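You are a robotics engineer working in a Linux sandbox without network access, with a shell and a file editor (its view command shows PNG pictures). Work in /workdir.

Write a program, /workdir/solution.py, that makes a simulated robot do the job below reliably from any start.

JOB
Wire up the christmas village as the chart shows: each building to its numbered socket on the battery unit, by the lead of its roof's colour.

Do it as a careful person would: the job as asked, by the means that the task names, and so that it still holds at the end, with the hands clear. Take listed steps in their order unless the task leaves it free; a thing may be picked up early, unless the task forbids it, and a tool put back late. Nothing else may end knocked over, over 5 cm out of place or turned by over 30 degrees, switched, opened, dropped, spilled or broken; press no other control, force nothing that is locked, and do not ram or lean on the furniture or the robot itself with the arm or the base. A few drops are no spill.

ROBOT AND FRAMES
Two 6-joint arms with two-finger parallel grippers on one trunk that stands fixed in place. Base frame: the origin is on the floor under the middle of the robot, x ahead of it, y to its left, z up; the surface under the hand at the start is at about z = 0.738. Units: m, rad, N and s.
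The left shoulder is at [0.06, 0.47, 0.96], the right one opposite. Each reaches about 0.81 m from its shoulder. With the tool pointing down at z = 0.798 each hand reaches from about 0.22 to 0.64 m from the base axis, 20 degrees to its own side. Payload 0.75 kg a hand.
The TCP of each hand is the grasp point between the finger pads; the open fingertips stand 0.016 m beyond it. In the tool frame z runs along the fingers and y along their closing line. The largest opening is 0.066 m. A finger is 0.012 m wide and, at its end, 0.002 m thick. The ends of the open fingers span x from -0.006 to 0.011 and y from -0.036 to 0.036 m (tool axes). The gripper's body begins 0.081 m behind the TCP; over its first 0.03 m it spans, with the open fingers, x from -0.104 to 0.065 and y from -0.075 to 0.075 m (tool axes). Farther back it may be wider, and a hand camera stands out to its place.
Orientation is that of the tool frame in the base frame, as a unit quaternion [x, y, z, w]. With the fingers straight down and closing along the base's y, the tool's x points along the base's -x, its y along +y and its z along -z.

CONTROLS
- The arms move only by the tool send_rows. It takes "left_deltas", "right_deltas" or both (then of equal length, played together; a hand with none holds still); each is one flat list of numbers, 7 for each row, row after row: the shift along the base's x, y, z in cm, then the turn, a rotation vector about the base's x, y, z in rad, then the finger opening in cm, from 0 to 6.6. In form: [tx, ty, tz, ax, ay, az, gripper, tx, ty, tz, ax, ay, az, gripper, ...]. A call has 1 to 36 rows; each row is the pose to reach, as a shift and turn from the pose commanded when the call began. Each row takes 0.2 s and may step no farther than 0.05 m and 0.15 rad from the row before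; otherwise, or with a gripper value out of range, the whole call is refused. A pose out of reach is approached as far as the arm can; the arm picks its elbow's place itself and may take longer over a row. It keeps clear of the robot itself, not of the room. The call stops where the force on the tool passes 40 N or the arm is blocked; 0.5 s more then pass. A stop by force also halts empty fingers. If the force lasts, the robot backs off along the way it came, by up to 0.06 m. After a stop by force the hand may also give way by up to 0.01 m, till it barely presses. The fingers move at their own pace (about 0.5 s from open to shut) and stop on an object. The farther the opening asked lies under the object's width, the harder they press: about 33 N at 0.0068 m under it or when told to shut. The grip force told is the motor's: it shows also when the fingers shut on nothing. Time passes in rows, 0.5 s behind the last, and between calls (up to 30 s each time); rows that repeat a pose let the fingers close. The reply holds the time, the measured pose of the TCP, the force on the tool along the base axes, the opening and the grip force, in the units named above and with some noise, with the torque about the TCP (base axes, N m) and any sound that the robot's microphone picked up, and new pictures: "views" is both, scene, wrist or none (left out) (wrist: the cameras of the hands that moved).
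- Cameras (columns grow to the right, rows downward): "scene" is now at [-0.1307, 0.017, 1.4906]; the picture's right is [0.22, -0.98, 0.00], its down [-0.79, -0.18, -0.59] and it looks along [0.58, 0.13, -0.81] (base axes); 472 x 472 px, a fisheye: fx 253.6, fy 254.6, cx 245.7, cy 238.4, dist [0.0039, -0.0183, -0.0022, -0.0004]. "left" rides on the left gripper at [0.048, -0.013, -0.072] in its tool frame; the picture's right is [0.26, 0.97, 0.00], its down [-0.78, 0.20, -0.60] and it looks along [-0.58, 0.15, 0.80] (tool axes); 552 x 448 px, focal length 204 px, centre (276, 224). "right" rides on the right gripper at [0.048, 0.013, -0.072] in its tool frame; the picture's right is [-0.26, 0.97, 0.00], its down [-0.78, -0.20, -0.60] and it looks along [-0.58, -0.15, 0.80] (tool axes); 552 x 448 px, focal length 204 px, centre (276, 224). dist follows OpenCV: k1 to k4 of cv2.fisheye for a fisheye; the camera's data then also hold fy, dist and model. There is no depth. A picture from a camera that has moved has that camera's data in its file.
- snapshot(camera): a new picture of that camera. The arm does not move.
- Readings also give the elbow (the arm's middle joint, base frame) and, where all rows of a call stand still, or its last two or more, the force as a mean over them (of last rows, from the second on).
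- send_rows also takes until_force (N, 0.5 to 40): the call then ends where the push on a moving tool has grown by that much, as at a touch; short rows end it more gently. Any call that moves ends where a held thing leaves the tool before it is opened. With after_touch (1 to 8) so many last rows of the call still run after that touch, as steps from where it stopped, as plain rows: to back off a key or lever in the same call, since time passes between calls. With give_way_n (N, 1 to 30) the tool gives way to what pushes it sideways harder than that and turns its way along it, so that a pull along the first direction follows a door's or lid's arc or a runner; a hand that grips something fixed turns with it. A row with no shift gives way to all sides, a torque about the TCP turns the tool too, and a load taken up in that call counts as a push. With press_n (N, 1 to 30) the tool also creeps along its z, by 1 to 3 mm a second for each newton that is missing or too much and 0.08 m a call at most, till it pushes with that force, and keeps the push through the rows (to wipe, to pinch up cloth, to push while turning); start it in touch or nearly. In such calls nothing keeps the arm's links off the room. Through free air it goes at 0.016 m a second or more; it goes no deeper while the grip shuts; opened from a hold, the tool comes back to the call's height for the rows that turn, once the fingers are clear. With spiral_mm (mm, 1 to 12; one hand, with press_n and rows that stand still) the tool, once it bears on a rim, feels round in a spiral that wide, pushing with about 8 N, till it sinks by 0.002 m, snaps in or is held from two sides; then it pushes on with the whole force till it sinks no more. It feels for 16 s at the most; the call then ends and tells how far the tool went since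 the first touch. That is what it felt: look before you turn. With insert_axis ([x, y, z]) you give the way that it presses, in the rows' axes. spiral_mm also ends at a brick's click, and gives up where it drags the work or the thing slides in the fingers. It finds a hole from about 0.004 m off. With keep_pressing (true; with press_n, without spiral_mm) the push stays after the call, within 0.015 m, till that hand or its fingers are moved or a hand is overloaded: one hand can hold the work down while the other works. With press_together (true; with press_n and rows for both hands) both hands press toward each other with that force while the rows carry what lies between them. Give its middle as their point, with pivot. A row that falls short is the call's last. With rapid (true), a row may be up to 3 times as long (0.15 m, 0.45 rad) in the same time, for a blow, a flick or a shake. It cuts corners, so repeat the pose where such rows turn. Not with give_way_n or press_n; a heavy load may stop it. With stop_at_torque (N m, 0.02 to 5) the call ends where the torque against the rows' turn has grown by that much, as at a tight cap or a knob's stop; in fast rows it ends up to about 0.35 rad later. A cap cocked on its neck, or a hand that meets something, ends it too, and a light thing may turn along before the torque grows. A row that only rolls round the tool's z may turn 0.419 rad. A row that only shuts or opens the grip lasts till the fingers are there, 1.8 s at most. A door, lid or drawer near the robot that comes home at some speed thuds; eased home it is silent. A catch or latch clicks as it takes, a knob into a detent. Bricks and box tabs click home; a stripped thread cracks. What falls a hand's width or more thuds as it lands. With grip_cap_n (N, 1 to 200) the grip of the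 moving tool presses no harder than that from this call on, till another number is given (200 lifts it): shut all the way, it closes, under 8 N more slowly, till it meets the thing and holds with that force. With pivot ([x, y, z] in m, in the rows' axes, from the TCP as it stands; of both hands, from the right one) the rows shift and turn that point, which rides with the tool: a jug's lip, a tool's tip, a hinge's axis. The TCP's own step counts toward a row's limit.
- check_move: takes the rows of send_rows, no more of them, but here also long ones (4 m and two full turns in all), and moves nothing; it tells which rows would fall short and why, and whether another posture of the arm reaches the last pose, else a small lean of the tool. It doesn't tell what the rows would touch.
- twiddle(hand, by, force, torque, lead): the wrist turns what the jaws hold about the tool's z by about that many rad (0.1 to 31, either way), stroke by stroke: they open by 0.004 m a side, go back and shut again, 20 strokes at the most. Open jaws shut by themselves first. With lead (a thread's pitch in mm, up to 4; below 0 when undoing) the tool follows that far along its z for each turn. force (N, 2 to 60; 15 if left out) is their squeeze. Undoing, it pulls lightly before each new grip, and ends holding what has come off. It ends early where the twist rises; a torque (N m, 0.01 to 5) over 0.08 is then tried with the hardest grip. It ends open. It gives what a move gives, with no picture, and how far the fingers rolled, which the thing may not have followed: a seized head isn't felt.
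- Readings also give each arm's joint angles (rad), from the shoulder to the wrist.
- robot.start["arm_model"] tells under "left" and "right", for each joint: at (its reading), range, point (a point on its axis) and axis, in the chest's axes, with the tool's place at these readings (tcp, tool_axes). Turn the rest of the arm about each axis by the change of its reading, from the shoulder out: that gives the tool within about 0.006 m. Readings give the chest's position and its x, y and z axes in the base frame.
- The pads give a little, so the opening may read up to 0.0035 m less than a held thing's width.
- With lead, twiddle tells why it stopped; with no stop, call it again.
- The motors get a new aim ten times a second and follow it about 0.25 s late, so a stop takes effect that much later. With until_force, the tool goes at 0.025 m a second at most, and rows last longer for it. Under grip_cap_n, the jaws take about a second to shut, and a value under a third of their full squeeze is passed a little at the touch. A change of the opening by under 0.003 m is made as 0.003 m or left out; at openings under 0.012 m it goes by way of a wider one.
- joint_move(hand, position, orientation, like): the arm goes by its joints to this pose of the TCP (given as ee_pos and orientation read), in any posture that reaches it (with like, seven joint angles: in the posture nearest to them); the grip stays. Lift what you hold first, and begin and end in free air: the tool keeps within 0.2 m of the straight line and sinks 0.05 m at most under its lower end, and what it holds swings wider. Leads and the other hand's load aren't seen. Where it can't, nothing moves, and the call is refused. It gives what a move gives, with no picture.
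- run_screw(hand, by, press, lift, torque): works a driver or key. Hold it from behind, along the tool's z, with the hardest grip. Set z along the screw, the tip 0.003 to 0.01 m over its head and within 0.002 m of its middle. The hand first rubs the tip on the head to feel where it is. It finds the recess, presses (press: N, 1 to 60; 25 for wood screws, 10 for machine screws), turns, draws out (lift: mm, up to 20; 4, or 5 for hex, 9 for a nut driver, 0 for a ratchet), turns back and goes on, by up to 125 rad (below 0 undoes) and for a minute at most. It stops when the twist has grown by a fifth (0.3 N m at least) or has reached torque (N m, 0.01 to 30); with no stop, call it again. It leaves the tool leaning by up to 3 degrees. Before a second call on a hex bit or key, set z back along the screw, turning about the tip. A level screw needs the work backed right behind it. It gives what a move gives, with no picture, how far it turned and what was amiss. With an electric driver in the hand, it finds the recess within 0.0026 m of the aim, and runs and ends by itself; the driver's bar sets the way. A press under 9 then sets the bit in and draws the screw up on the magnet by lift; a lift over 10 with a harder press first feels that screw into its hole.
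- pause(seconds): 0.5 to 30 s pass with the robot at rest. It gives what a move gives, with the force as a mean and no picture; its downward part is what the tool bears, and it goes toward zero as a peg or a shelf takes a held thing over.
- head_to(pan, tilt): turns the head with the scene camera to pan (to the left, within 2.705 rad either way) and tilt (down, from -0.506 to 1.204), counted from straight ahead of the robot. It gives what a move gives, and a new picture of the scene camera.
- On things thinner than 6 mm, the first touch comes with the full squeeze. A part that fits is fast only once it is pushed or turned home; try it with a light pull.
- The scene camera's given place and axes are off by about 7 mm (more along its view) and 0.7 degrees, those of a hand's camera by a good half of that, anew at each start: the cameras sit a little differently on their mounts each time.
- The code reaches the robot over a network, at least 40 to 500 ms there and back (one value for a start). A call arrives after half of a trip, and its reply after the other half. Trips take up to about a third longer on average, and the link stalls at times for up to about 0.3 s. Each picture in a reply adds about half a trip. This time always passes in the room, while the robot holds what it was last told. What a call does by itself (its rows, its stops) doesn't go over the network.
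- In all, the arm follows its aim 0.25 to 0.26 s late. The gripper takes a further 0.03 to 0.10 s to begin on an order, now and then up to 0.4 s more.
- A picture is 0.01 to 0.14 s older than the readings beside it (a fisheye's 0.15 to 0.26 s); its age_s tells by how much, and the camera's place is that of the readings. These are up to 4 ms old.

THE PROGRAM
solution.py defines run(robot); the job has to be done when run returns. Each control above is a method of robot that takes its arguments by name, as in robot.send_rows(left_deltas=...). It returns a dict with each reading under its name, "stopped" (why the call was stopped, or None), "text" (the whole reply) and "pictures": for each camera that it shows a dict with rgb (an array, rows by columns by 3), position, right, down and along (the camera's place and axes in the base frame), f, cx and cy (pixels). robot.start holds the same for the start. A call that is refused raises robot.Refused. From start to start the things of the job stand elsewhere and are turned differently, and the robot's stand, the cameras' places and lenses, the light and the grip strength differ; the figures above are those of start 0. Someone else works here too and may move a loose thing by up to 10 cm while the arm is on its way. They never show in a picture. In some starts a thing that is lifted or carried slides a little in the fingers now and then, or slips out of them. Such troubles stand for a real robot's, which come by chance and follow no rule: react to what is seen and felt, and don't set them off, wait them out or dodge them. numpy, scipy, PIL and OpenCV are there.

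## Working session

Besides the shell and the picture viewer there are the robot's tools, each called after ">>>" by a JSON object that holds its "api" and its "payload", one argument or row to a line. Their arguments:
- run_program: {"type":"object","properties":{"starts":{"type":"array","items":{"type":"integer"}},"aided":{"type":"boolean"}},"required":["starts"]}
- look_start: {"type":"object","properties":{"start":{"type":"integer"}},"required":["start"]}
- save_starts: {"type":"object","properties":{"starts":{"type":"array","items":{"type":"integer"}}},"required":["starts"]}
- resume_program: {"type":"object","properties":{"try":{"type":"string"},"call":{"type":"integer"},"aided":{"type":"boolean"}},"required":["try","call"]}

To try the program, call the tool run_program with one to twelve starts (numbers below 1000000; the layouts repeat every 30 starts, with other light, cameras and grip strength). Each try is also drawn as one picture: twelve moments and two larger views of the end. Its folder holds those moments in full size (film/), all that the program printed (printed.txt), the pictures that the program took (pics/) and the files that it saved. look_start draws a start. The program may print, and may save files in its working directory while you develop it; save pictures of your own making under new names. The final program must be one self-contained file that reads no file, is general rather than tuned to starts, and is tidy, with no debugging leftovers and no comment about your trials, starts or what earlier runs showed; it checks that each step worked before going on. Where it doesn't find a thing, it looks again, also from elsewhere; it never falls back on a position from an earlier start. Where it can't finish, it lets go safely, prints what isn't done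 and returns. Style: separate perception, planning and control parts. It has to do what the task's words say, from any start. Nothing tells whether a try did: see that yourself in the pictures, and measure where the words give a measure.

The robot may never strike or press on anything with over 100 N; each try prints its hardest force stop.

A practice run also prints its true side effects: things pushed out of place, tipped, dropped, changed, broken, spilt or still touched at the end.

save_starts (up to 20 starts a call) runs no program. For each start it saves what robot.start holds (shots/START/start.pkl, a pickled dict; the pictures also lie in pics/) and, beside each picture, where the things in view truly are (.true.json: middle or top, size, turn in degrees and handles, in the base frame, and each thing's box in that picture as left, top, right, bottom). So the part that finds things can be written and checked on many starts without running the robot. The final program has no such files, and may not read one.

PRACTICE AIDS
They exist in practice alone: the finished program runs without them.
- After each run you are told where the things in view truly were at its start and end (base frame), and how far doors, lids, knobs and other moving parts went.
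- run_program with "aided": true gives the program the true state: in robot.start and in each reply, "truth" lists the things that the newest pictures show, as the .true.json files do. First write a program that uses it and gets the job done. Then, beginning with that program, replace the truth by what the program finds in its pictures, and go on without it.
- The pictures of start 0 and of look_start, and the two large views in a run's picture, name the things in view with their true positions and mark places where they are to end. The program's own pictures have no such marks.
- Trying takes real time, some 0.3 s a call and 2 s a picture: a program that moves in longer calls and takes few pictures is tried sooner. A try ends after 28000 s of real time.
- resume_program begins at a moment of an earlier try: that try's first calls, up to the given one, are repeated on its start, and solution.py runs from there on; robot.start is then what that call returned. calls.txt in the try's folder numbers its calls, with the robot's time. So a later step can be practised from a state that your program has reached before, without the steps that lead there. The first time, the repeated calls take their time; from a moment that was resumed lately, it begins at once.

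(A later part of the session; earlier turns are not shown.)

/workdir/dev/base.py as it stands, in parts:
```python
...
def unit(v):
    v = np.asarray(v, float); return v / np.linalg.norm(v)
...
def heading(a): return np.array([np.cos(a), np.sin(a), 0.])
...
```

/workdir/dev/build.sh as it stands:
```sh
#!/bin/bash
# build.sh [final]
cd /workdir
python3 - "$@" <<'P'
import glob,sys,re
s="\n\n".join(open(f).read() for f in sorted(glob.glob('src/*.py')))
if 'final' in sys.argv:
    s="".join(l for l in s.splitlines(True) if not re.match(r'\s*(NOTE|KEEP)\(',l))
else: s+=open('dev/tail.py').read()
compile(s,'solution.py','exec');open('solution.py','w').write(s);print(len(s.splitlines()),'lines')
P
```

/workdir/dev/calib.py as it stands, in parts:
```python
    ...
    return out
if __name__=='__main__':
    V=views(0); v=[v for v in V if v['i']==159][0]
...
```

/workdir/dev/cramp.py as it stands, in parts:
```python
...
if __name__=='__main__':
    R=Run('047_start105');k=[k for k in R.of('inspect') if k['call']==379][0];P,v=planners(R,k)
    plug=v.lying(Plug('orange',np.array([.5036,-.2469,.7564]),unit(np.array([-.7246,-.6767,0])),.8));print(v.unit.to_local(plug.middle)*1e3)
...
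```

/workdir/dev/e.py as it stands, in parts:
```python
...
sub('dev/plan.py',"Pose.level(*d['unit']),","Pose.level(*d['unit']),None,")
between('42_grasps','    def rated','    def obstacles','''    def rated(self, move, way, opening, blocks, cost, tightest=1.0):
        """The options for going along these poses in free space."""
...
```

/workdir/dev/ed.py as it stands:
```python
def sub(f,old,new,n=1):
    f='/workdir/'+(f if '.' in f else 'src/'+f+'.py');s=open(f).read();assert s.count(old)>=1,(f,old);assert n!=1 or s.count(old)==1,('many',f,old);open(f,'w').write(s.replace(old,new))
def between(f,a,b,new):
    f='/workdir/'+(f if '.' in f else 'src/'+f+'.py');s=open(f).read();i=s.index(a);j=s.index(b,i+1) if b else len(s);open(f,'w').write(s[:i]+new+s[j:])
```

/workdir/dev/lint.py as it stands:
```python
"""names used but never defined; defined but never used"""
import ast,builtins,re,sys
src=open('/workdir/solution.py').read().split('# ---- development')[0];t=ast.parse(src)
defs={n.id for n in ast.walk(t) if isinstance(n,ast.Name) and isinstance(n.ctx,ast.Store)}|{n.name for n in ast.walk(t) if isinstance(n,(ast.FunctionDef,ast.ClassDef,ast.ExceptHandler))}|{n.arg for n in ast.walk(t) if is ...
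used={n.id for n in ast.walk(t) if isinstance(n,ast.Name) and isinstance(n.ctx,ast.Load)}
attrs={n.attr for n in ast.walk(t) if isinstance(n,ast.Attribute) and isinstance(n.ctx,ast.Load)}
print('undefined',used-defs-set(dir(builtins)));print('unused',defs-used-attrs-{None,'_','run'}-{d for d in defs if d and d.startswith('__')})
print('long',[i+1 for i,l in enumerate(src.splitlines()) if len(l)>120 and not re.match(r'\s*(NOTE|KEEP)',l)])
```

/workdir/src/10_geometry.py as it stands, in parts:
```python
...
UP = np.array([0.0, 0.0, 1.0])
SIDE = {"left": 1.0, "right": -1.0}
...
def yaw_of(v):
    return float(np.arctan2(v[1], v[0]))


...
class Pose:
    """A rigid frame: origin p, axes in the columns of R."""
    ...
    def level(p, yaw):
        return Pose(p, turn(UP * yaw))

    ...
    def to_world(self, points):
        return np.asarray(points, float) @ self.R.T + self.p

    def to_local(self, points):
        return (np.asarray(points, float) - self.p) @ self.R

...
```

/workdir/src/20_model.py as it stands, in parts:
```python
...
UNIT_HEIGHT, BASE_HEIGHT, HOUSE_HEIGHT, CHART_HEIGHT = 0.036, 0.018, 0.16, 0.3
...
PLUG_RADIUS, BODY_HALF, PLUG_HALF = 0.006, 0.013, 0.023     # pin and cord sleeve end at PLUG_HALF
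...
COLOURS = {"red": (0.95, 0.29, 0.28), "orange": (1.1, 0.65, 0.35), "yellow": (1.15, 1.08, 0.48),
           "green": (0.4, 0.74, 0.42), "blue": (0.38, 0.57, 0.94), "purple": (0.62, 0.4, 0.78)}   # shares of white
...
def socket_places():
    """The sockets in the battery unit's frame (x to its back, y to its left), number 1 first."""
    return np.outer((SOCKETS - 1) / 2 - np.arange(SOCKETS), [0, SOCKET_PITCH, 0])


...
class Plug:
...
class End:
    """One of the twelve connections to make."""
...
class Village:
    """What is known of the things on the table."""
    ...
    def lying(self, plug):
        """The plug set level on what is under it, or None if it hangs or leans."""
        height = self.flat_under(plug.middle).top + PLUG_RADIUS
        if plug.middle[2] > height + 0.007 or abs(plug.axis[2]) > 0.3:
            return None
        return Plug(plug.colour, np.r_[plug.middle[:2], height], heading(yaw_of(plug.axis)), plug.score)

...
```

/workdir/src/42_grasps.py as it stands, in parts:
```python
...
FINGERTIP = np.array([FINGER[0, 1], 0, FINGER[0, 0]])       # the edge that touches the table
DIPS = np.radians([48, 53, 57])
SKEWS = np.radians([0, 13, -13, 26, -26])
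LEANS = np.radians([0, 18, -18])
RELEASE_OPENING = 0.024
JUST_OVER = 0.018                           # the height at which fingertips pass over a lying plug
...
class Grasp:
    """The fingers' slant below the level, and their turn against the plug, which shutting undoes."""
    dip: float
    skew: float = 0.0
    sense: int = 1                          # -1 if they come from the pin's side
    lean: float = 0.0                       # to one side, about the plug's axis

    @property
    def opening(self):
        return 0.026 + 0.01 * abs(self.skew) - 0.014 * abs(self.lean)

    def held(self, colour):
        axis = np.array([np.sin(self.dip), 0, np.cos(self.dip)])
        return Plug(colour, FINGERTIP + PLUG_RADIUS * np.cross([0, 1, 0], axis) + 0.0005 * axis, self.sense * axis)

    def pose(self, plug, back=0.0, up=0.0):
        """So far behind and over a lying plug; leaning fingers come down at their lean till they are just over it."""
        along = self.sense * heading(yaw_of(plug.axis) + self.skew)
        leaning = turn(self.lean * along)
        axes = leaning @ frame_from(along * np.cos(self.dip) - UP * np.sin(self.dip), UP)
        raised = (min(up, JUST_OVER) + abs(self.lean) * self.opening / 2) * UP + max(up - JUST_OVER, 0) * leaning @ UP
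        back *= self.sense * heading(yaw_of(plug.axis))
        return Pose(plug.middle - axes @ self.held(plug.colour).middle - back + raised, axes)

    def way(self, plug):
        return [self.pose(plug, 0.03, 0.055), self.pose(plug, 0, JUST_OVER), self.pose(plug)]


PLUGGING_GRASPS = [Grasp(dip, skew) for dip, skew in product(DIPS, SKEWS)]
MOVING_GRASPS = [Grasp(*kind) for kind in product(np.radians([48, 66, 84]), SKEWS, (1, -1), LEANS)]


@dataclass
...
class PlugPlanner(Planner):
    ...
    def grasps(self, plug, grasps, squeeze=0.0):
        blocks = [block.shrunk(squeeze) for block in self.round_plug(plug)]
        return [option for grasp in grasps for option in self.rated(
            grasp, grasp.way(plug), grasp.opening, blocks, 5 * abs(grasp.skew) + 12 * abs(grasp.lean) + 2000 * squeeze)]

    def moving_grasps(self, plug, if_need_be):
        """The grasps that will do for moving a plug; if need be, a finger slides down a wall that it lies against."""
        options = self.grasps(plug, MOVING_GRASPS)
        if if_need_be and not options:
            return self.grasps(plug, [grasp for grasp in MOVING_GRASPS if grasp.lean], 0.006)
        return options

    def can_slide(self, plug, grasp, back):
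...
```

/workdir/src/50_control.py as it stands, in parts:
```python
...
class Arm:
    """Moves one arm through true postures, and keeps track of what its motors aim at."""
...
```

```bash
cd /workdir; cp dev/final_049.py solution.py; sed -n 420,446p runs/051_start194/notes.txt | cut -c1-260; grep -n "unit\|build\|chart" runs/051_start194/notes.txt | head -5 | cut -c1-600; ls shots | head -40 | tr '\n' ' '; ls shots/14 2>/dev/null; find runs -name log.pkl | wc -l; find runs -name log.pkl | tail -3
```

```text
[578 947.5]   glide [-36.4  -6.9  58.5] [-2.8 -0.2 -2.7] [1.93, -1.26, -1.84] 
[582 955.1]  go left 2 [ 35.  11. 113. -13.  56. 122.]
[584 None]  plugs at [0.4047 0.2807] []
[586 960.3]  go left 1 [ 47.   8. 117. -13.  57. 135.]
[587 None]  plugs at [0.3404 0.2344] [('blue', 0.95)]
[587 None] raised the plug or its socket is out of reach
[587 None] SETBACK blue lead at the battery unit the plug or its socket is out of reach
[590 966.8]   glide [-6.5 -7.2 74. ] [-0.6 -0.1 -0. ] [0.14, -0.35, -1.34] 
[593 973.8]  go left 1 [ -7. -22. 114.  -0.  88.  -7.]
[595 978.3]  go left 1 [ 21.  12. 103.  16.  57.  35.]
[597 None]  plugs at [0.4289 0.209 ] [('blue', 1.0)]
[599 983.9]  go left 1 [ 33.  11. 106.   0.  50.  24.]
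[602 988.5]  go left 1 [38. 34. 69. -8. 89. 90.]
[605 992.0]  go left 1 [16. 27. 78. 19. 86. 93.]
[606 None] INSPECT 3 [0.4283 0.2083 0.7459] Plug(colour='blue', middle=array([0.4295, 0.209 , 0.7477]), axis=array([-0.9638, -0.2641,  0.037 ]), score=0.9066848278045654)
[606 None] raised the plug or its socket is out of reach
[606 None] SETBACK blue lead at the battery unit the plug or its socket is out of reach
[609 998.9]   glide [12.6 12.9 71.7] [-1.6 -1.2 -4.3] [-2.22, 0.37, -0.54] 
[612 1005.7]  go left 1 [ -7. -22. 114.  -0.  88.  -7.]
[614 1010.4]  go left 1 [ 21.  12. 103.  16.  57.  35.]
[616 None]  plugs at [0.4283 0.2083] [('blue', 1.0), ('green', 0.09)]
[618 1016.0]  go left 1 [ 33.  11. 106.   1.  50.  24.]
[621 1020.6]  go left 1 [38. 34. 69. -8. 89. 90.]
[624 1024.0]  go left 1 [16. 27. 78. 19. 86. 93.]
[625 None] INSPECT 3 [0.4283 0.2085 0.7459] Plug(colour='blue', middle=array([0.4289, 0.2089, 0.7473]), axis=array([-0.9601, -0.2796, -0.0074]), score=0.9159822583198547)
[625 None] raised the plug or its socket is out of reach
[625 None] SETBACK blue lead at the battery unit the plug or its socket is out of reach
65:[157 None] INSERT purple lead at the building [ 0.6412 -0.2531  0.7579] -14 0.7187430272668267
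102:[202 None] INSERT purple lead at the battery unit [0.4767 0.0654 0.7759] 22 0.2690917043202905
134:[240 None] INSERT orange lead at the building [ 0.6025 -0.1133  0.7579] -14 0.3856725826171416
171:[283 None] INSERT orange lead at the battery unit [ 0.5021 -0.0104  0.7759] 2 0.0779820594653974
230:[357 None] INSERT green lead at the building [0.6121 0.0496 0.7579] -26 1.6266525249965362
0 1 10 11 12 13 14 15 16 17 18 19 2 20 21 22 23 24 25 26 27 28 29 3 4 5 6 7 8 9 pics
start.pkl
53
runs/036_start79/log.pkl
runs/026_start43/log.pkl
runs/028_start58/log.pkl
```

```bash
cd /workdir/dev; grep INSERT ../runs/051_start194/notes.txt | cut -c1-100 | tail -6; cat > wall.py <<'P'
"""share of plugs lying against walls for which no hand has a grasp"""
from S import *
import types,re
def setup(notes,layout):
    rob=types.SimpleNamespace(start=pickle.load(open(f'/workdir/shots/{layout}/start.pkl','rb')))
    v=Village();v.chart=['blue','green','red','purple','yellow','orange'];U={}
    for c,w,p in re.findall(r'INSERT (\w+) lead at the (\w+)[^\[]*\[([^\]]*)\]',open(notes).read()):
        p=np.array(p.split(),float)
        if w=='building': v.buildings[c]=Pose.level(p,0.);v.table=p[2]-BASE_HEIGHT
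        else: U[v.chart.index(c)]=p
    a,b=min(U),max(U);yaw=yaw_of(U[a]-U[b])-np.pi/2;v.unit=Pose.level(U[a],yaw)*Pose(-socket_places()[a])
    v.seated={End(c,u) for c in COLOURS for u in (False,True)}-{End('blue',True),End('red',True)}
    return {h:PlugPlanner(Arm(rob,h),v) for h in SIDE},v
def best(P,plug):
    o=[(o.cost,h,o.move) for h in P for o in P[h].moving_grasps(plug,True)]
    if not o: return None
    c,h,g=min(o,key=lambda x:x[0]);return f"{h} {c:.1f} {np.degrees([g.dip,g.skew,g.lean]).round()} {g.sense} {getattr(g,'aside',0)}"
if __name__=='__main__':
    P,v=setup('/workdir/runs/051_start194/notes.txt',14)
    plug=v.lying(Plug('blue',np.array([.4289,.2089,.7473]),unit(np.array([-.96,-.28,0])),.9));print(v.unit.to_local(plug.middle)*1e3,best(P,plug))
    for notes,lay in (('051_start194',14),('047_start105',15)):
      P,v=setup(f'/workdir/runs/{notes}/notes.txt',lay);z=v.table+PLUG_RADIUS
      for gap in (.004,.007):
        cases=[('uL',v.unit,[0,.125+gap],0),('uR',v.unit,[0,-.125-gap],0)]+[(f'uF{y}',v.unit,[-.044-gap,y],90) for y in (-.08,.08)]+[(f'uB{y}',v.unit,[.036+gap,y],90) for y in (-.08,0,.08)]
        cases+=[(f'{c}F',f,[-.022-gap,0.01],90) for c,f in v.buildings.items() if c in('blue','green','purple')]+[('blueS',v.buildings['blue'],[-.01,.05+gap],0)]
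        out=[]
        for n,f,xy,a in cases:
            pl=Plug('blue',np.r_[f.to_world(np.r_[xy,0])[:2],z],heading(f.yaw+np.radians(a)),.9);b=best(P,pl);out.append(f"{n}:{b if '-v' in sys.argv else 'ok' if b else 'NONE'}")
        print(notes,gap,*out,sep=' | ')
P
time python wall.py
```

```text
[410 None] INSERT green lead at the battery unit [0.4513 0.1413 0.7759] 42 1.6414052726178465
[458 None] INSERT yellow lead at the building [0.6037 0.1793 0.7579] 4 0.004873878716587337
[511 None] INSERT yellow lead at the battery unit [0.4894 0.0275 0.7759] 18 0.006229700648595145
[555 None] INSERT blue lead at the building [0.5911 0.298  0.7579] 12 0.5915438524742228
[648 None] INSERT red lead at the building [0.602  0.4341 0.7579] -32 0.5636515688894941
[693 None] INSERT red lead at the battery unit [0.464  0.1034 0.7759] 14 0.5764298959367812
[  0.23 131.21 -30.  ] None
051_start194 | 0.004 | uL:NONE | uR:NONE | uF-0.08:NONE | uF0.08:NONE | uB-0.08:NONE | uB0:NONE | uB0.08:NONE | purpleF:NONE | greenF:NONE | blueF:NONE | blueS:NONE
051_start194 | 0.007 | uL:NONE | uR:NONE | uF-0.08:NONE | uF0.08:NONE | uB-0.08:NONE | uB0:NONE | uB0.08:NONE | purpleF:NONE | greenF:NONE | blueF:NONE | blueS:NONE
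047_start105 | 0.004 | uL:NONE | uR:NONE | uF-0.08:NONE | uF0.08:NONE | uB-0.08:NONE | uB0:NONE | uB0.08:NONE | purpleF:NONE | greenF:NONE | blueF:NONE | blueS:NONE
047_start105 | 0.007 | uL:NONE | uR:NONE | uF-0.08:NONE | uF0.08:NONE | uB-0.08:NONE | uB0:NONE | uB0.08:NONE | purpleF:NONE | greenF:NONE | blueF:NONE | blueS:NONE
real	0m25.895s
user	0m25.882s
sys	0m0.088s
```

```bash
cd /workdir/dev; python - <<'P'
from ed import *
f='42_grasps'
sub(f,'''    lean: float = 0.0                       # to one side, about the plug's axis
''','''    lean: float = 0.0                       # to one side, about the plug's axis
    aside: float = 0.0                      # how far to that side of the plug's middle they come down
''')
sub(f,'''        return Pose(plug.middle - axes @ self.held(plug.colour).middle - back + raised, axes)
''','''        aside = self.aside * np.sign(self.lean) * np.cross(along, UP)
        return Pose(plug.middle - axes @ self.held(plug.colour).middle - back + aside + raised, axes)
''')
sub(f,'''SKEWS, (1, -1), LEANS)]
''','''SKEWS, (1, -1), LEANS)]
WALL_GRASPS = [replace(grasp, lean=1.33 * grasp.lean, aside=0.004) for grasp in MOVING_GRASPS if grasp.lean]
''')
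sub(f,'''        options = self.grasps(plug, MOVING_GRASPS)
        if if_need_be and not options:
            return self.grasps(plug, [grasp for grasp in MOVING_GRASPS if grasp.lean], 0.006)
        return options
''','''        return self.grasps(plug, MOVING_GRASPS) or self.grasps(plug, WALL_GRASPS if if_need_be else [], 0.006)
''')
P
python wall.py -v | tr '|' '\n' | paste -sd'|' | fold -w 3000
```

```text
[  0.23 131.21 -30.  ] left 20.6 [84.  0. 24.] 1 0.004|051_start194 | 0.004 | uL:None | uR:None | uF-0.08:None | uF0.08:None | uB-0.08:None | uB0:None | uB0.08:None | purpleF:None | greenF:None | blueF:None | blueS:None|051_start194 | 0.007 | uL:left 20.2 [66.  0. 24.] -1 0.004 | uR:right 21.9 [66. 13. 24.] 1 0.004 | uF-0.08:right 20.2 [ 84.   0. -24.] 1 0.004 | uF0.08:left 20.2 [ 84.   0. -24.] 1 0.004 | uB-0.08:None | uB0:left 20.2 [ 66.   0. -24.] -1 0.004 | uB0.08:left 20.2 [ 84.   0. -24.] -1 0.004 | purpleF:right 20.2 [ 66.   0. -24.] 1 0.004 | greenF:left 20.2 [66.  0. 24.] -1 0.004 | blueF:left 20.2 [ 66.   0. -24.] 1 0.004 | blueS:left 20.5 [ 66.   0. -24.] 1 0.004|047_start105 | 0.004 | uL:None | uR:None | uF-0.08:None | uF0.08:None | uB-0.08:None | uB0:None | uB0.08:None | purpleF:None | greenF:None | blueF:None | blueS:None|047_start105 | 0.007 | uL:left 20.2 [ 84.   0. -24.] 1 0.004 | uR:right 20.2 [ 84.   0. -24.] -1 0.004 | uF-0.08:right 20.2 [84.  0. 24.] -1 0.004 | uF0.08:right 20.2 [ 84.   0. -24.] 1 0.004 | uB-0.08:right 21.7 [48. 13. 24.] 1 0.004 | uB0:None | uB0.08:None | purpleF:right 20.2 [66.  0. 24.] -1 0.004 | greenF:right 21.5 [84.  0. 24.] -1 0.004 | blueF:left 20.2 [84.  0. 24.] -1 0.004 | blueS:left 22.0 [ 66.   0. -24.] 1 0.004
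```

```bash
cd /workdir/dev; python - <<'P'
from ed import *
f='42_grasps'
sub(f,'''MOVING_GRASPS = [Grasp(*kind) for kind in product(np.radians([48, 66, 84]), SKEWS, (1, -1), LEANS)]
WALL_GRASPS = [replace(grasp, lean=1.33 * grasp.lean, aside=0.004) for grasp in MOVING_GRASPS if grasp.lean]
''','''MOVING_GRASPS = [Grasp(*kind) for kind in product(MOVING_DIPS, SKEWS, (1, -1), LEANS)]
WALL_GRASPS = [Grasp(*kind, aside=0.006) for kind in product(MOVING_DIPS, SKEWS, (1, -1), WALL_LEANS)]
''')
sub(f,'''DIPS = np.radians([48, 53, 57])
''','''DIPS, MOVING_DIPS = np.radians([48, 53, 57]), np.radians([48, 66, 84])
''')
sub(f,'''LEANS = np.radians([0, 18, -18])
''','''LEANS, WALL_LEANS = np.radians([0, 18, -18]), np.radians([24, -24])
''')
P
python wall.py -v | sed 's/ 0.006//g'; ./build.sh; python lint.py
```

```text
[  0.23 131.21 -30.  ] left 19.7 [84.  0. 24.] 1
051_start194 | 0.004 | uL:left 20.8 [84.  0. 24.] -1 | uR:right 22.5 [ 84. -13.  24.] 1 | uF-0.08:right 20.8 [ 84.   0. -24.] 1 | uF0.08:left 20.8 [ 84.   0. -24.] 1 | uB-0.08:None | uB0:left 20.8 [ 66.   0. -24.] -1 | uB0.08:left 20.8 [ 66.   0. -24.] -1 | purpleF:right 20.8 [ 66.   0. -24.] 1 | greenF:left 20.8 [66.  0. 24.] -1 | blueF:left 20.8 [ 66.   0. -24.] 1 | blueS:left 21.0 [ 66.   0. -24.] 1
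051_start194 | 0.007 | uL:left 19.3 [66.  0. 24.] -1 | uR:right 21.0 [ 84. -13.  24.] 1 | uF-0.08:right 19.3 [84.  0. 24.] -1 | uF0.08:left 19.3 [ 66.   0. -24.] 1 | uB-0.08:None | uB0:left 19.3 [ 66.   0. -24.] -1 | uB0.08:left 19.3 [ 84.   0. -24.] -1 | purpleF:right 19.3 [ 84.   0. -24.] 1 | greenF:left 19.3 [66.  0. 24.] -1 | blueF:left 19.3 [ 66.   0. -24.] 1 | blueS:left 20.5 [ 48.   0. -24.] 1
047_start105 | 0.004 | uL:left 20.8 [ 84.   0. -24.] 1 | uR:right 20.8 [ 84.   0. -24.] -1 | uF-0.08:right 20.8 [66.  0. 24.] -1 | uF0.08:right 20.8 [ 84.   0. -24.] 1 | uB-0.08:right 22.2 [48. 13. 24.] 1 | uB0:None | uB0.08:None | purpleF:right 20.8 [66.  0. 24.] -1 | greenF:right 21.3 [ 84.   0. -24.] 1 | blueF:left 20.8 [84.  0. 24.] -1 | blueS:left 22.0 [ 66.   0. -24.] 1
047_start105 | 0.007 | uL:left 19.3 [ 84.   0. -24.] 1 | uR:right 19.3 [ 84.   0. -24.] -1 | uF-0.08:right 19.3 [84.  0. 24.] -1 | uF0.08:left 19.3 [84.  0. 24.] -1 | uB-0.08:right 20.8 [48.  0. 24.] 1 | uB0:None | uB0.08:None | purpleF:right 19.3 [ 66.   0. -24.] 1 | greenF:right 21.8 [ 48.  13. -24.] 1 | blueF:left 19.3 [84.  0. 24.] -1 | blueS:left 22.3 [ 66.  13. -24.] 1
2315 lines
undefined {'_tilt', 'KEEP', 'NOTE'}
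unused set()
long []
```

```bash
cd /workdir/dev; python - <<'P'
from ed import *
f='42_grasps'
sub(f,'''        aside = self.aside * np.sign(self.lean) * np.cross(along, UP)
''','''        aside = self.aside * max(up / JUST_OVER, 1) * np.sign(self.lean) * np.cross(along, UP)
''')
P
python wall.py | grep -o "[^ ]*NONE" | tr '\n' ' '; ./build.sh
```

```text
uB-0.08:NONE uB-0.08:NONE uB0:NONE uB0.08:NONE uB0:NONE uB0.08:NONE 2315 lines
```

>>> {"api": "run_program", "payload": {
  "starts": [194,105]
}}

```text
start 194: the program ran to its end; ended at 1254 s after 778 calls; force stops 0; side effects: none; picture: runs/052_start194/film.png
truly, at the start (base frame, m): red lead middle [0.217, 0.283, 0.707]; red plug middle [0.296, 0.158, 0.742], turned -138.0 degrees; red plug middle [0.324, 0.183, 0.742], turned -136.0 degrees; blue lead middle [0.41, 0.427, 0.739]; blue plug middle [0.401, 0.282, 0.742], turned -176.0 degrees; blue plug middle [0.439, 0.288, 0.742], turned -170.0 degrees; yellow lead middle [0.46, 0.423, 0.739]; yellow plug middle [0.475, 0.28, 0.742], turned -175.0 degrees; yellow plug middle [0.51, 0.288, 0.742], turned -165.0 degrees; green lead middle [0.294, -0.154, 0.738]; green plug middle [0.294, -0.01, 0.742], turned -7.0 degrees; green plug middle [0.331, -0.015, 0.742], turned -7.0 degrees; orange lead middle [0.483, -0.27, 0.739]; orange plug middle [0.422, -0.143, 0.742], turned 15.0 degrees; orange plug middle [0.456, -0.126, 0.742], turned 15.0 degrees; purple lead middle [0.512, -0.256, 0.739]
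truly, at the end (base frame, m): red lead middle [0.513, 0.3, 0.779]; red plug middle [0.457, 0.105, 0.786], turned 111.0 degrees; red plug middle [0.593, 0.437, 0.768], turned 33.0 degrees; blue lead middle [0.536, 0.291, 0.785]; blue plug middle [0.582, 0.3, 0.768], turned 93.0 degrees; blue plug middle [0.432, 0.181, 0.786], turned -150.0 degrees; yellow lead middle [0.52, 0.159, 0.8]; yellow plug middle [0.483, 0.029, 0.786], turned 54.0 degrees; yellow plug middle [0.596, 0.182, 0.768], turned 88.0 degrees; green lead middle [0.512, 0.026, 0.814]; green plug middle [0.444, 0.143, 0.786], turned -178.0 degrees; green plug middle [0.604, 0.052, 0.768], turned 73.0 degrees; orange lead middle [0.559, -0.145, 0.792]; orange plug middle [0.496, -0.009, 0.787], turned 135.0 degrees; orange plug middle [0.596, -0.111, 0.768], turned 86.0 degrees; purple lead middle [0.552, -0.092, 0.78]
12 of 12 plugs are home in their sockets.

start 105: the program ran to its end; ended at 1390 s after 885 calls; force stops 0; side effects: none; picture: runs/052_start105/film.png
truly, at the start (base frame, m): red lead middle [0.388, 0.23, 0.75]; red plug middle [0.343, 0.077, 0.752], turned 172.0 degrees; red plug middle [0.38, 0.071, 0.752], turned 177.0 degrees; blue lead middle [0.426, 0.218, 0.748]; blue plug middle [0.426, 0.075, 0.752], turned -179.0 degrees; blue plug middle [0.463, 0.079, 0.752], turned -173.0 degrees; yellow lead middle [0.523, 0.261, 0.748]; yellow plug middle [0.499, 0.119, 0.752], turned 178.0 degrees; yellow plug middle [0.536, 0.118, 0.752], turned 178.0 degrees; green lead middle [0.313, -0.431, 0.748]; green plug middle [0.34, -0.289, 0.752], turned -18.0 degrees; green plug middle [0.375, -0.3, 0.752], turned -18.0 degrees; orange lead middle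 [0.403, -0.302, 0.75]; orange plug middle [0.337, -0.178, 0.752], turned 23.0 degrees; orange plug middle [0.372, -0.163, 0.752], turned 23.0 degrees; purple lead middle [0.454, -0.454, 0.748]
truly, at the end (base frame, m): red lead middle [0.523, 0.108, 0.797]; red plug middle [0.473, -0.096, 0.796], turned 66.0 degrees; red plug middle [0.629, 0.248, 0.778], turned 105.0 degrees; blue lead middle [0.539, 0.113, 0.791]; blue plug middle [0.48, -0.016, 0.796], turned 65.0 degrees; blue plug middle [0.623, 0.113, 0.778], turned 83.0 degrees; yellow lead middle [0.499, -0.043, 0.791]; yellow plug middle [0.466, -0.175, 0.796], turned -34.0 degrees; yellow plug middle [0.602, -0.012, 0.778], turned 47.0 degrees; green lead middle [0.443, -0.171, 0.79]; green plug middle [0.476, -0.056, 0.796], turned 94.0 degrees; green plug middle [0.523, -0.215, 0.778], turned 76.0 degrees; orange lead middle [0.507, -0.245, 0.79]; orange plug middle [0.385, -0.164, 0.763], turned -172.0 degrees; purple lead middle [0.497, -0.343, 0.781]; purple plug middle [0.469, -0.135, 0.796], turned 86.0 degrees
Not done: the orange lead at the battery unit (the fingers did not get the orange plug alone).
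11 of 12 plugs are home in their sockets.
```

```bash
cd /workdir; grep -A22 "PICK.*blue.*24\." runs/052_start194/notes.txt | cut -c1-150 | head -24; echo; grep -v "glide\| go \|raised\|ENTER\|refound\| push\|SEAT" runs/052_start105/notes.txt | sed 's/Plug(colour=//; s/middle=array//; s/axis=array//; s/, score=[0-9.]*)//' | cut -c1-135 | grep -n "PICK\|SETBACK\|INSERT\|shut\|LAY\|INSPECT\|MOVED\|SUSPECT\|then" | cut -d: -f2- | head -70; cat dev/kv.py
```

```text
[595 None] PICK left Plug(colour='blue', middle=array([0.4268, 0.2086, 0.7458]), axis=array([-0.9695, -0.2451,  0.    ]), score=0.0) [84.  0. 24.] 19.
[598 979.5]  go left 2 [ 19.  28. 106.  35.  44.   7.]
[599 None]   refound 0.0 [-0.2 -0.5  0. ] 1.0 [-70. -67. -64. -61. -58. -55. -52. -49. -46. -43. -40. -37. -34. -31. -28. -25. -22. -19. -16. -13. -10
  47.  50.]
[600 981.8]   glide [-22.6 -34.1 -36.2] [-0.4  1.8 -2.4] [0.36, 0.75, 1.7] 
[602 983.6]   glide [  1.9  -1.3 -10.6] [1.3 2.2 0.4] [-3.63, 3.04, 3.83] 
[603 985.0]   glide [-1.3 -2.2 -3. ] [-2.1  1.6 -1.9] [-0.36, 0.59, 0.9] 
[604 986.5]   glide [ 2.1 -1.6 -3. ] [-2.   1.   2.5] [-8.4, 7.36, 12.04] 
[606 989.1]   shut 0.0102 27.8 [-2.5  1.8 -0.9]
[607 991.3]   glide [24.9 32.1 52.7] [-0.3  0.3 -1.1] [-0.08, 0.14, -1.63] 
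[608 None]   held [-0.3 -0.2  9.6] 83.6 0.38
[608 None] LAY left Plug(colour='blue', middle=array([0.4101, 0.2442, 0.7458]), axis=array([-0.5407, -0.8412,  0.    ]), score=1.0)
[610 996.5]  go left 3 [ 26.  27. 103.   8.  51.  78.]
[611 998.5]   glide [-15.6 -24.7 -38.5] [-2.8  1.9 -2.6] [-0.04, 0.51, 0.61] 
[612 1000.1]   glide [  2.8  -1.9 -10.4] [-0.6 -0.9 -0.9] [-1.67, 1.58, 0.7] 
[613 1001.5]   glide [ 0.6  0.9 -3. ] [ 0.1 -1.3  2.2] [-0.42, -0.21, 5.66] 
[617 1007.8]   glide [ 3.1  4.9 74.7] [ 0.7 -0.4 -0.4] [0.06, -0.26, -1.46] 
[619 1010.6]  go left 2 [25. 15. 96.  5. 69. 74.]
[621 None]  plugs at [0.4101 0.2442] [('blue', 1.0)]
[621 None] PICK left Plug(colour='blue', middle=array([0.4116, 0.2409, 0.7458]), axis=array([-0.885 , -0.4655,  0.    ]), score=0.0) [48. 13.  0.] 2.9
[624 1019.8]  go left 2 [14. 46. 79. 33. 84. 42.]
[625 None]   refound 0.0 [ 0.6 -0.3  0. ] 0.99 []
[626 1021.8]   glide [-24.5 -15.4 -35.4] [-2.7  0.4 -2.2] [0.1, 0.16, 0.78] 

[126 None] PICK right 'purple', ([ 0.5533, -0.3218,  0.7566]), ([0.4787, 0.878 , 0.    ]) [48.  0.  0.] 2.0146881379171235
[137 245.4]   shut 0.0104 23.2 [ 2.9 -2.8  1.9]
[139 None] INSERT purple lead at the building [ 0.5949 -0.4836  0.7686] -28 0.7179325285348638
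[173 None] PICK right 'purple', ([ 0.5203, -0.3035,  0.7566]), ([0.4867, 0.8735, 0.    ]) [48.  0.  0.] 1.9330127237263999
[184 318.2]   shut 0.0099 23.2 [-0.3 -0.2  1.5]
[186 None] INSERT purple lead at the battery unit [ 0.4725 -0.1324  0.7866] -4 0.3966846534278435
[215 None] PICK right 'green', ([ 0.3799, -0.2991,  0.7566]), ([0.2867, 0.958 , 0.    ]) [48.  0.  0.] 3.548365058172121
[232 385.3]   shut 0.0108 22.7 [ 0.4 -1.5  0.2]
[235 None] INSERT green lead at the building [ 0.5772 -0.1721  0.7686] 2 1.2496611685246557
[269 None] PICK right 'green', ([ 0.3404, -0.2767,  0.7566]), ([-0.9469,  0.3215,  0.    ]) [48.  0.  0.] 1.5361082691264114
[281 456.9]   shut 0.0105 23.0 [-0.1 -2.2 -0.5]
[283 None] INSERT green lead at the battery unit [ 0.4787 -0.0526  0.7866] -4 0.0535559327313707
[310 None] PICK right 'orange', ([ 0.3857, -0.1616,  0.7566]), ([-0.3452,  0.9385,  0.    ]) [ 48. -26.   0.] 7.639111291381016
[321 514.1]   shut 0.0101 22.8 [ 1.7 -1.1 -0. ]
[323 None] INSERT orange lead at the building [ 0.6205 -0.3301  0.7686] -14 0.17545963379714416
[367 None] INSPECT 3 [ 0.5071 -0.2496  0.7566] 'orange', ([ 0.5032, -0.2486,  0.7611]), ([-0.736 , -0.597 , -0.3193])
[367 None] SETBACK orange lead at the battery unit the plug or its socket is out of reach
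[391 None] INSPECT 3 [ 0.5047 -0.2461  0.7566] 'orange', ([ 0.5036, -0.2485,  0.762 ]), ([-0.7341, -0.5888, -0.3382])
[391 None] PICK right 'orange', ([ 0.5036, -0.2485,  0.762 ]), ([-0.7341, -0.5888, -0.3382]) [48.  0. 24.] 17.02654824574367
[398 635.1]   shut 0.0104 23.2 [ 0.3  0.1 -0.2]
[402 None]   SUSPECT 38
[402 None]   then 33
[402 None] SETBACK orange lead at the battery unit a cord has come along with the orange plug
[402 None] LAY right 'orange', ([ 0.4141, -0.2724,  0.7566]), ([-0.8693,  0.4944,  0.    ])
[428 None] INSPECT 3 [ 0.4077 -0.2615  0.7566] 'orange', ([ 0.4074, -0.2615,  0.758 ]), ([-0.6579,  0.7335, -0.1704])
[428 None] PICK right 'orange', ([ 0.4074, -0.2615,  0.7566]), ([-0.6677,  0.7444,  0.    ]) [48.  0.  0.] 1.7905007950907403
[445 717.5]   shut 0.0105 23.0 [ 0.9 -0.1  0.3]
[450 None]   SUSPECT 131
[450 None]   then 145
[450 None] SETBACK orange lead at the battery unit a cord has come along with the orange plug
[450 None] LAY right 'orange', ([ 0.3741, -0.2124,  0.7566]), ([-0.0044,  1.    ,  0.    ])
[468 None] PICK left 'yellow', ([0.5371, 0.1214, 0.7566]), ([-0.0412, -0.9992,  0.    ]) [48.  0.  0.] 2.7141079771858188
[479 771.9]   shut 0.0105 22.8 [2.4 1.1 0.5]
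[481 None] INSERT yellow lead at the building [ 0.6048 -0.007   0.7686] -38 1.573569135107748
[511 None] PICK left 'yellow', ([0.4907, 0.1191, 0.7566]), ([-0.8306, -0.5569,  0.    ]) [66.  0.  0.] 0.0
[522 835.2]   shut 0.0104 22.6 [ 0.4  0.2 -0. ]
[524 None] LAY left 'yellow', ([0.3741, 0.0076, 0.7566]), ([0.5047, 0.8633, 0.    ])
[541 880.6] PICK right 'yellow', ([0.3758, 0.0092, 0.7566]), ([0.9634, 0.2682, 0.    ]) [53.  0.  0.] 3.2523244510098284
[553 899.5]   shut 0.0105 23.0 [ 1.3 -1.6 -1.2]
[555 None] INSERT yellow lead at the battery unit [ 0.4694 -0.1723  0.7866] -8 0.4539447636945586
[587 None] PICK left 'blue', ([0.4646, 0.0822, 0.7566]), ([ 0.1224, -0.9925,  0.    ]) [48.  0.  0.] 2.2171656857395927
[598 971.5]   shut 0.0101 23.0 [3.7 1.3 0.5]
[600 None] INSERT blue lead at the building [0.6243 0.1179 0.7686] -6 0.12635483763531233
[629 None] PICK left 'blue', ([0.4253, 0.0729, 0.7566]), ([-0.5565, -0.8309,  0.    ]) [48.  0.  0.] 1.3267513345631574
[640 1032.2]   shut 0.0104 23.2 [ 1.5 -0.6  0.5]
[642 None] INSERT blue lead at the battery unit [ 0.4818 -0.0127  0.7866] 0 0.3742391729874788
[672 None] PICK left 'red', ([0.3826, 0.0737, 0.7566]), ([-0.064 , -0.9979,  0.    ]) [48.  0.  0.] 1.7039569284795342
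[683 1092.9]   shut 0.0099 22.8 [ 3.6 -0.3  0.5]
[685 None] INSERT red lead at the building [0.6295 0.2508 0.7686] 18 0.05823785652980372
[714 None] PICK left 'red', ([0.3461, 0.0786, 0.7566]), ([-0.1979, -0.9802,  0.    ]) [53.  0.  0.] 4.10056328936256
[725 1150.5]   shut 0.0104 23.3 [2.1 0.8 0.2]
[727 None] INSERT red lead at the battery unit [ 0.4756 -0.0925  0.7866] -20 1.6531682754019963
[767 None] INSPECT 3 [ 0.3851 -0.2307  0.7566] 'orange', ([ 0.385 , -0.2318,  0.7589]), ([-0.0834,  0.9957,  0.0403])
[767 None] PICK right 'orange', ([ 0.385 , -0.2318,  0.7566]), ([-0.0834,  0.9965,  0.    ]) [48.  0.  0.] 1.9151908156182775
[784 1240.4]   shut 0.0036 22.9 [ 0.6 -1.9  0.1]
[785 None] SETBACK orange lead at the battery unit the fingers did not get the orange plug alone
[804 None] INSPECT 3 [ 0.3848 -0.1961  0.7566] 'orange', ([ 0.3843, -0.1951,  0.7572]), ([-0.0616,  0.9976, -0.0305])
[804 None] PICK right 'orange', ([ 0.3843, -0.1951,  0.7566]), ([-0.0616,  0.9981,  0.    ]) [ 48. -13.   0.] 3.97897094768998
[820 1294.2]   shut 0.0048 23.0 [ 5.  -4.1  2.3]
[821 None] SETBACK orange lead at the battery unit the fingers did not get the orange plug alone
[840 None] INSPECT 3 [ 0.3886 -0.1874  0.7566] 'orange', ([ 0.3883, -0.1869,  0.759 ]), ([-0.1177,  0.9846, -0.1294])
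[840 None] PICK right 'orange', ([ 0.3883, -0.1869,  0.7566]), ([-0.1187,  0.9929,  0.    ]) [ 48. -26.   0.] 4.473744368526399
[856 1348.5]   shut 0.0034 22.4 [ 3.8 -3.  -0.2]
[857 None] SETBACK orange lead at the battery unit the fingers did not get the orange plug alone
"""kv.py RUN call [call...] [RUN call...] [-z]: pictures (upright for insertion views); -z crops the middle"""
from S import *
ims=[];z='-z' in sys.argv
for a in sys.argv[1:]:
    if a=='-z': continue
    if '_' in a: log=pickle.load(open(f'/workdir/runs/{a}/log.pkl','rb'))[0];name=a.split('start')[1];continue
    c=int(a)
    while not log[c][2].get('pictures'): c-=1
    n,p=list(log[c][2]['pictures'].items())[0];im=p['rgb']
    if n=='scene': im=cv2.resize(im[120:330,105:365],(552,448),interpolation=cv2.INTER_CUBIC)
    else:
        if z: im=im[30:300,110:442]
        if p['down'][2]>.5: im=im[::-1,::-1]
    ims.append(label(im,f'{name} {c}'))
show(ims,4 if z else 2 if len(ims) in (2,4) else 3)
```

```bash
cd /workdir/dev; python kv.py 052_start105 357 366 400 420 432 448 450 757 771; sed -n '/^\[428 None\] PICK/,/^\[450 None\] LAY/p;/^\[767 None\] PICK/,/^\[785 None\] SETB/p' ../runs/052_start105/notes.txt | cut -c1-170 | grep -v "PICK\|raised"
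```

```text
[431 701.0]  go right 3 [10. 39. 89. 35. 79. 42.]
[432 None]   SHOVEL 0.008 [-0.8 -0.4  0. ] 0.82 [-40. -37. -34. -31. -28.   1.   4.   7.  13.  16.  19.]
[433 702.9]   glide [-16.2  14.6 -37.6] [-1.7  1.   0.2] [0.6, -0.37, 1.26] 
[435 704.6]   glide [  3.6   0.6 -13.2] [-0.1  0.3 -1. ] [-2.4, -0.41, 2.21] 
[436 705.9]   glide [ 0.1 -0.3 -3. ] [-0.4  0.6  1.2] [0.95, 0.02, 2.24] 
[437 707.3]   glide [ 0.4 -0.6 -3. ] [-0.4  0.6  2. ] [0.94, 0.52, 4.18] 
[438 708.6]   glide [ 0.4 -0.6 -3. ] [-0.1  0.8  2.5] [-3.69, -0.89, 7.37] 
[440 711.1]   glide [-5.2  4.9  3. ] [-1.4 -1.1 -1.6] [2.82, 0.0, -1.67] 
[441 712.3]   glide [1.4 1.1 1.6] [ 0.1 -0.2 -0.1] [0.15, -0.37, -1.23] 
[442 713.6]   glide [-0.1  0.2 -3. ] [ 0.9  0.4 -0.1] [-2.16, -0.69, 1.92] 
[443 715.0]   glide [-0.9 -0.4 -3. ] [0.8 0.4 2.8] [-2.29, -2.94, 7.75] 
[445 717.5]   shut 0.0105 23.0 [ 0.9 -0.1  0.3]
[446 719.6]   glide [ 23.3 -25.2   7.7] [-0.6 -1.8 -2. ] [-2.19, -0.12, 1.23] 
[447 721.6]   glide [-2.9  5.4 49. ] [-0.3 -1.4 -1.6] [2.88, 0.42, -1.87] 
[448 None]   held [-1.3  0.   7.6] 47.8 0.25
[449 723.1]   glide [ -2.4 -19.1  13.4] [-0.1 -0.5 -1. ] [3.43, 0.92, -2.0] 
[450 None]   SUSPECT 131
[450 None]   then 145
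[450 None] SETBACK orange lead at the battery unit a cord has come along with the orange plug
[450 None] LAY right Plug(colour='orange', middle=array([ 0.3741, -0.2124,  0.7566]), axis=array([-0.0044,  1.    ,  0.    ]), score=1.0)
[770 1221.9]  go right 3 [ 11.  23. 122.  61.  50.  49.]
[771 None]   SHOVEL 0.048 [-0.6  0.8  0. ] 0.68 [-40. -37. -34. -31. -28. -25. -22. -19. -16. -13. -10.  21.  24.  27.]
[772 1223.8]   glide [  3.2 -17.8 -37.4] [-0.9 -0.2 -1. ] [-1.48, -0.17, 1.33] 
[774 1225.5]   glide [  2.3   2.2 -12. ] [-0.2  0.3  0.3] [-1.09, -0.48, 1.19] 
[775 1226.8]   glide [ 0.2 -0.3 -3. ] [1.  1.2 0.2] [-1.5, -0.24, 1.18] 
[776 1228.2]   glide [-1.  -1.2 -3. ] [-0.2  0.4  0.9] [1.63, 1.56, 3.29] 
[777 1229.5]   glide [ 0.2 -0.4 -3. ] [0.2 0.4 2.9] [-3.72, -1.05, 8.51] 
[779 1234.0]   glide [-5.6 47.4  3. ] [-0.7 -1.1 -0.7] [-0.48, -0.79, -1.6] 
[780 1235.2]   glide [0.7 1.1 0.7] [-0.5  0.   0. ] [-0.05, -0.65, -1.82] 
[781 1236.5]   glide [ 0.5 -0.  -3. ] [-0.4 -1.1  0.2] [-1.66, -0.62, 1.01] 
[782 1237.9]   glide [ 0.4  1.1 -3. ] [ 1.5 -1.1  2.7] [-2.99, -5.53, 8.61] 
[784 1240.4]   shut 0.0036 22.9 [ 0.6 -1.9  0.1]
[785 None] SETBACK orange lead at the battery unit the fingers did not get the orange plug alone
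```

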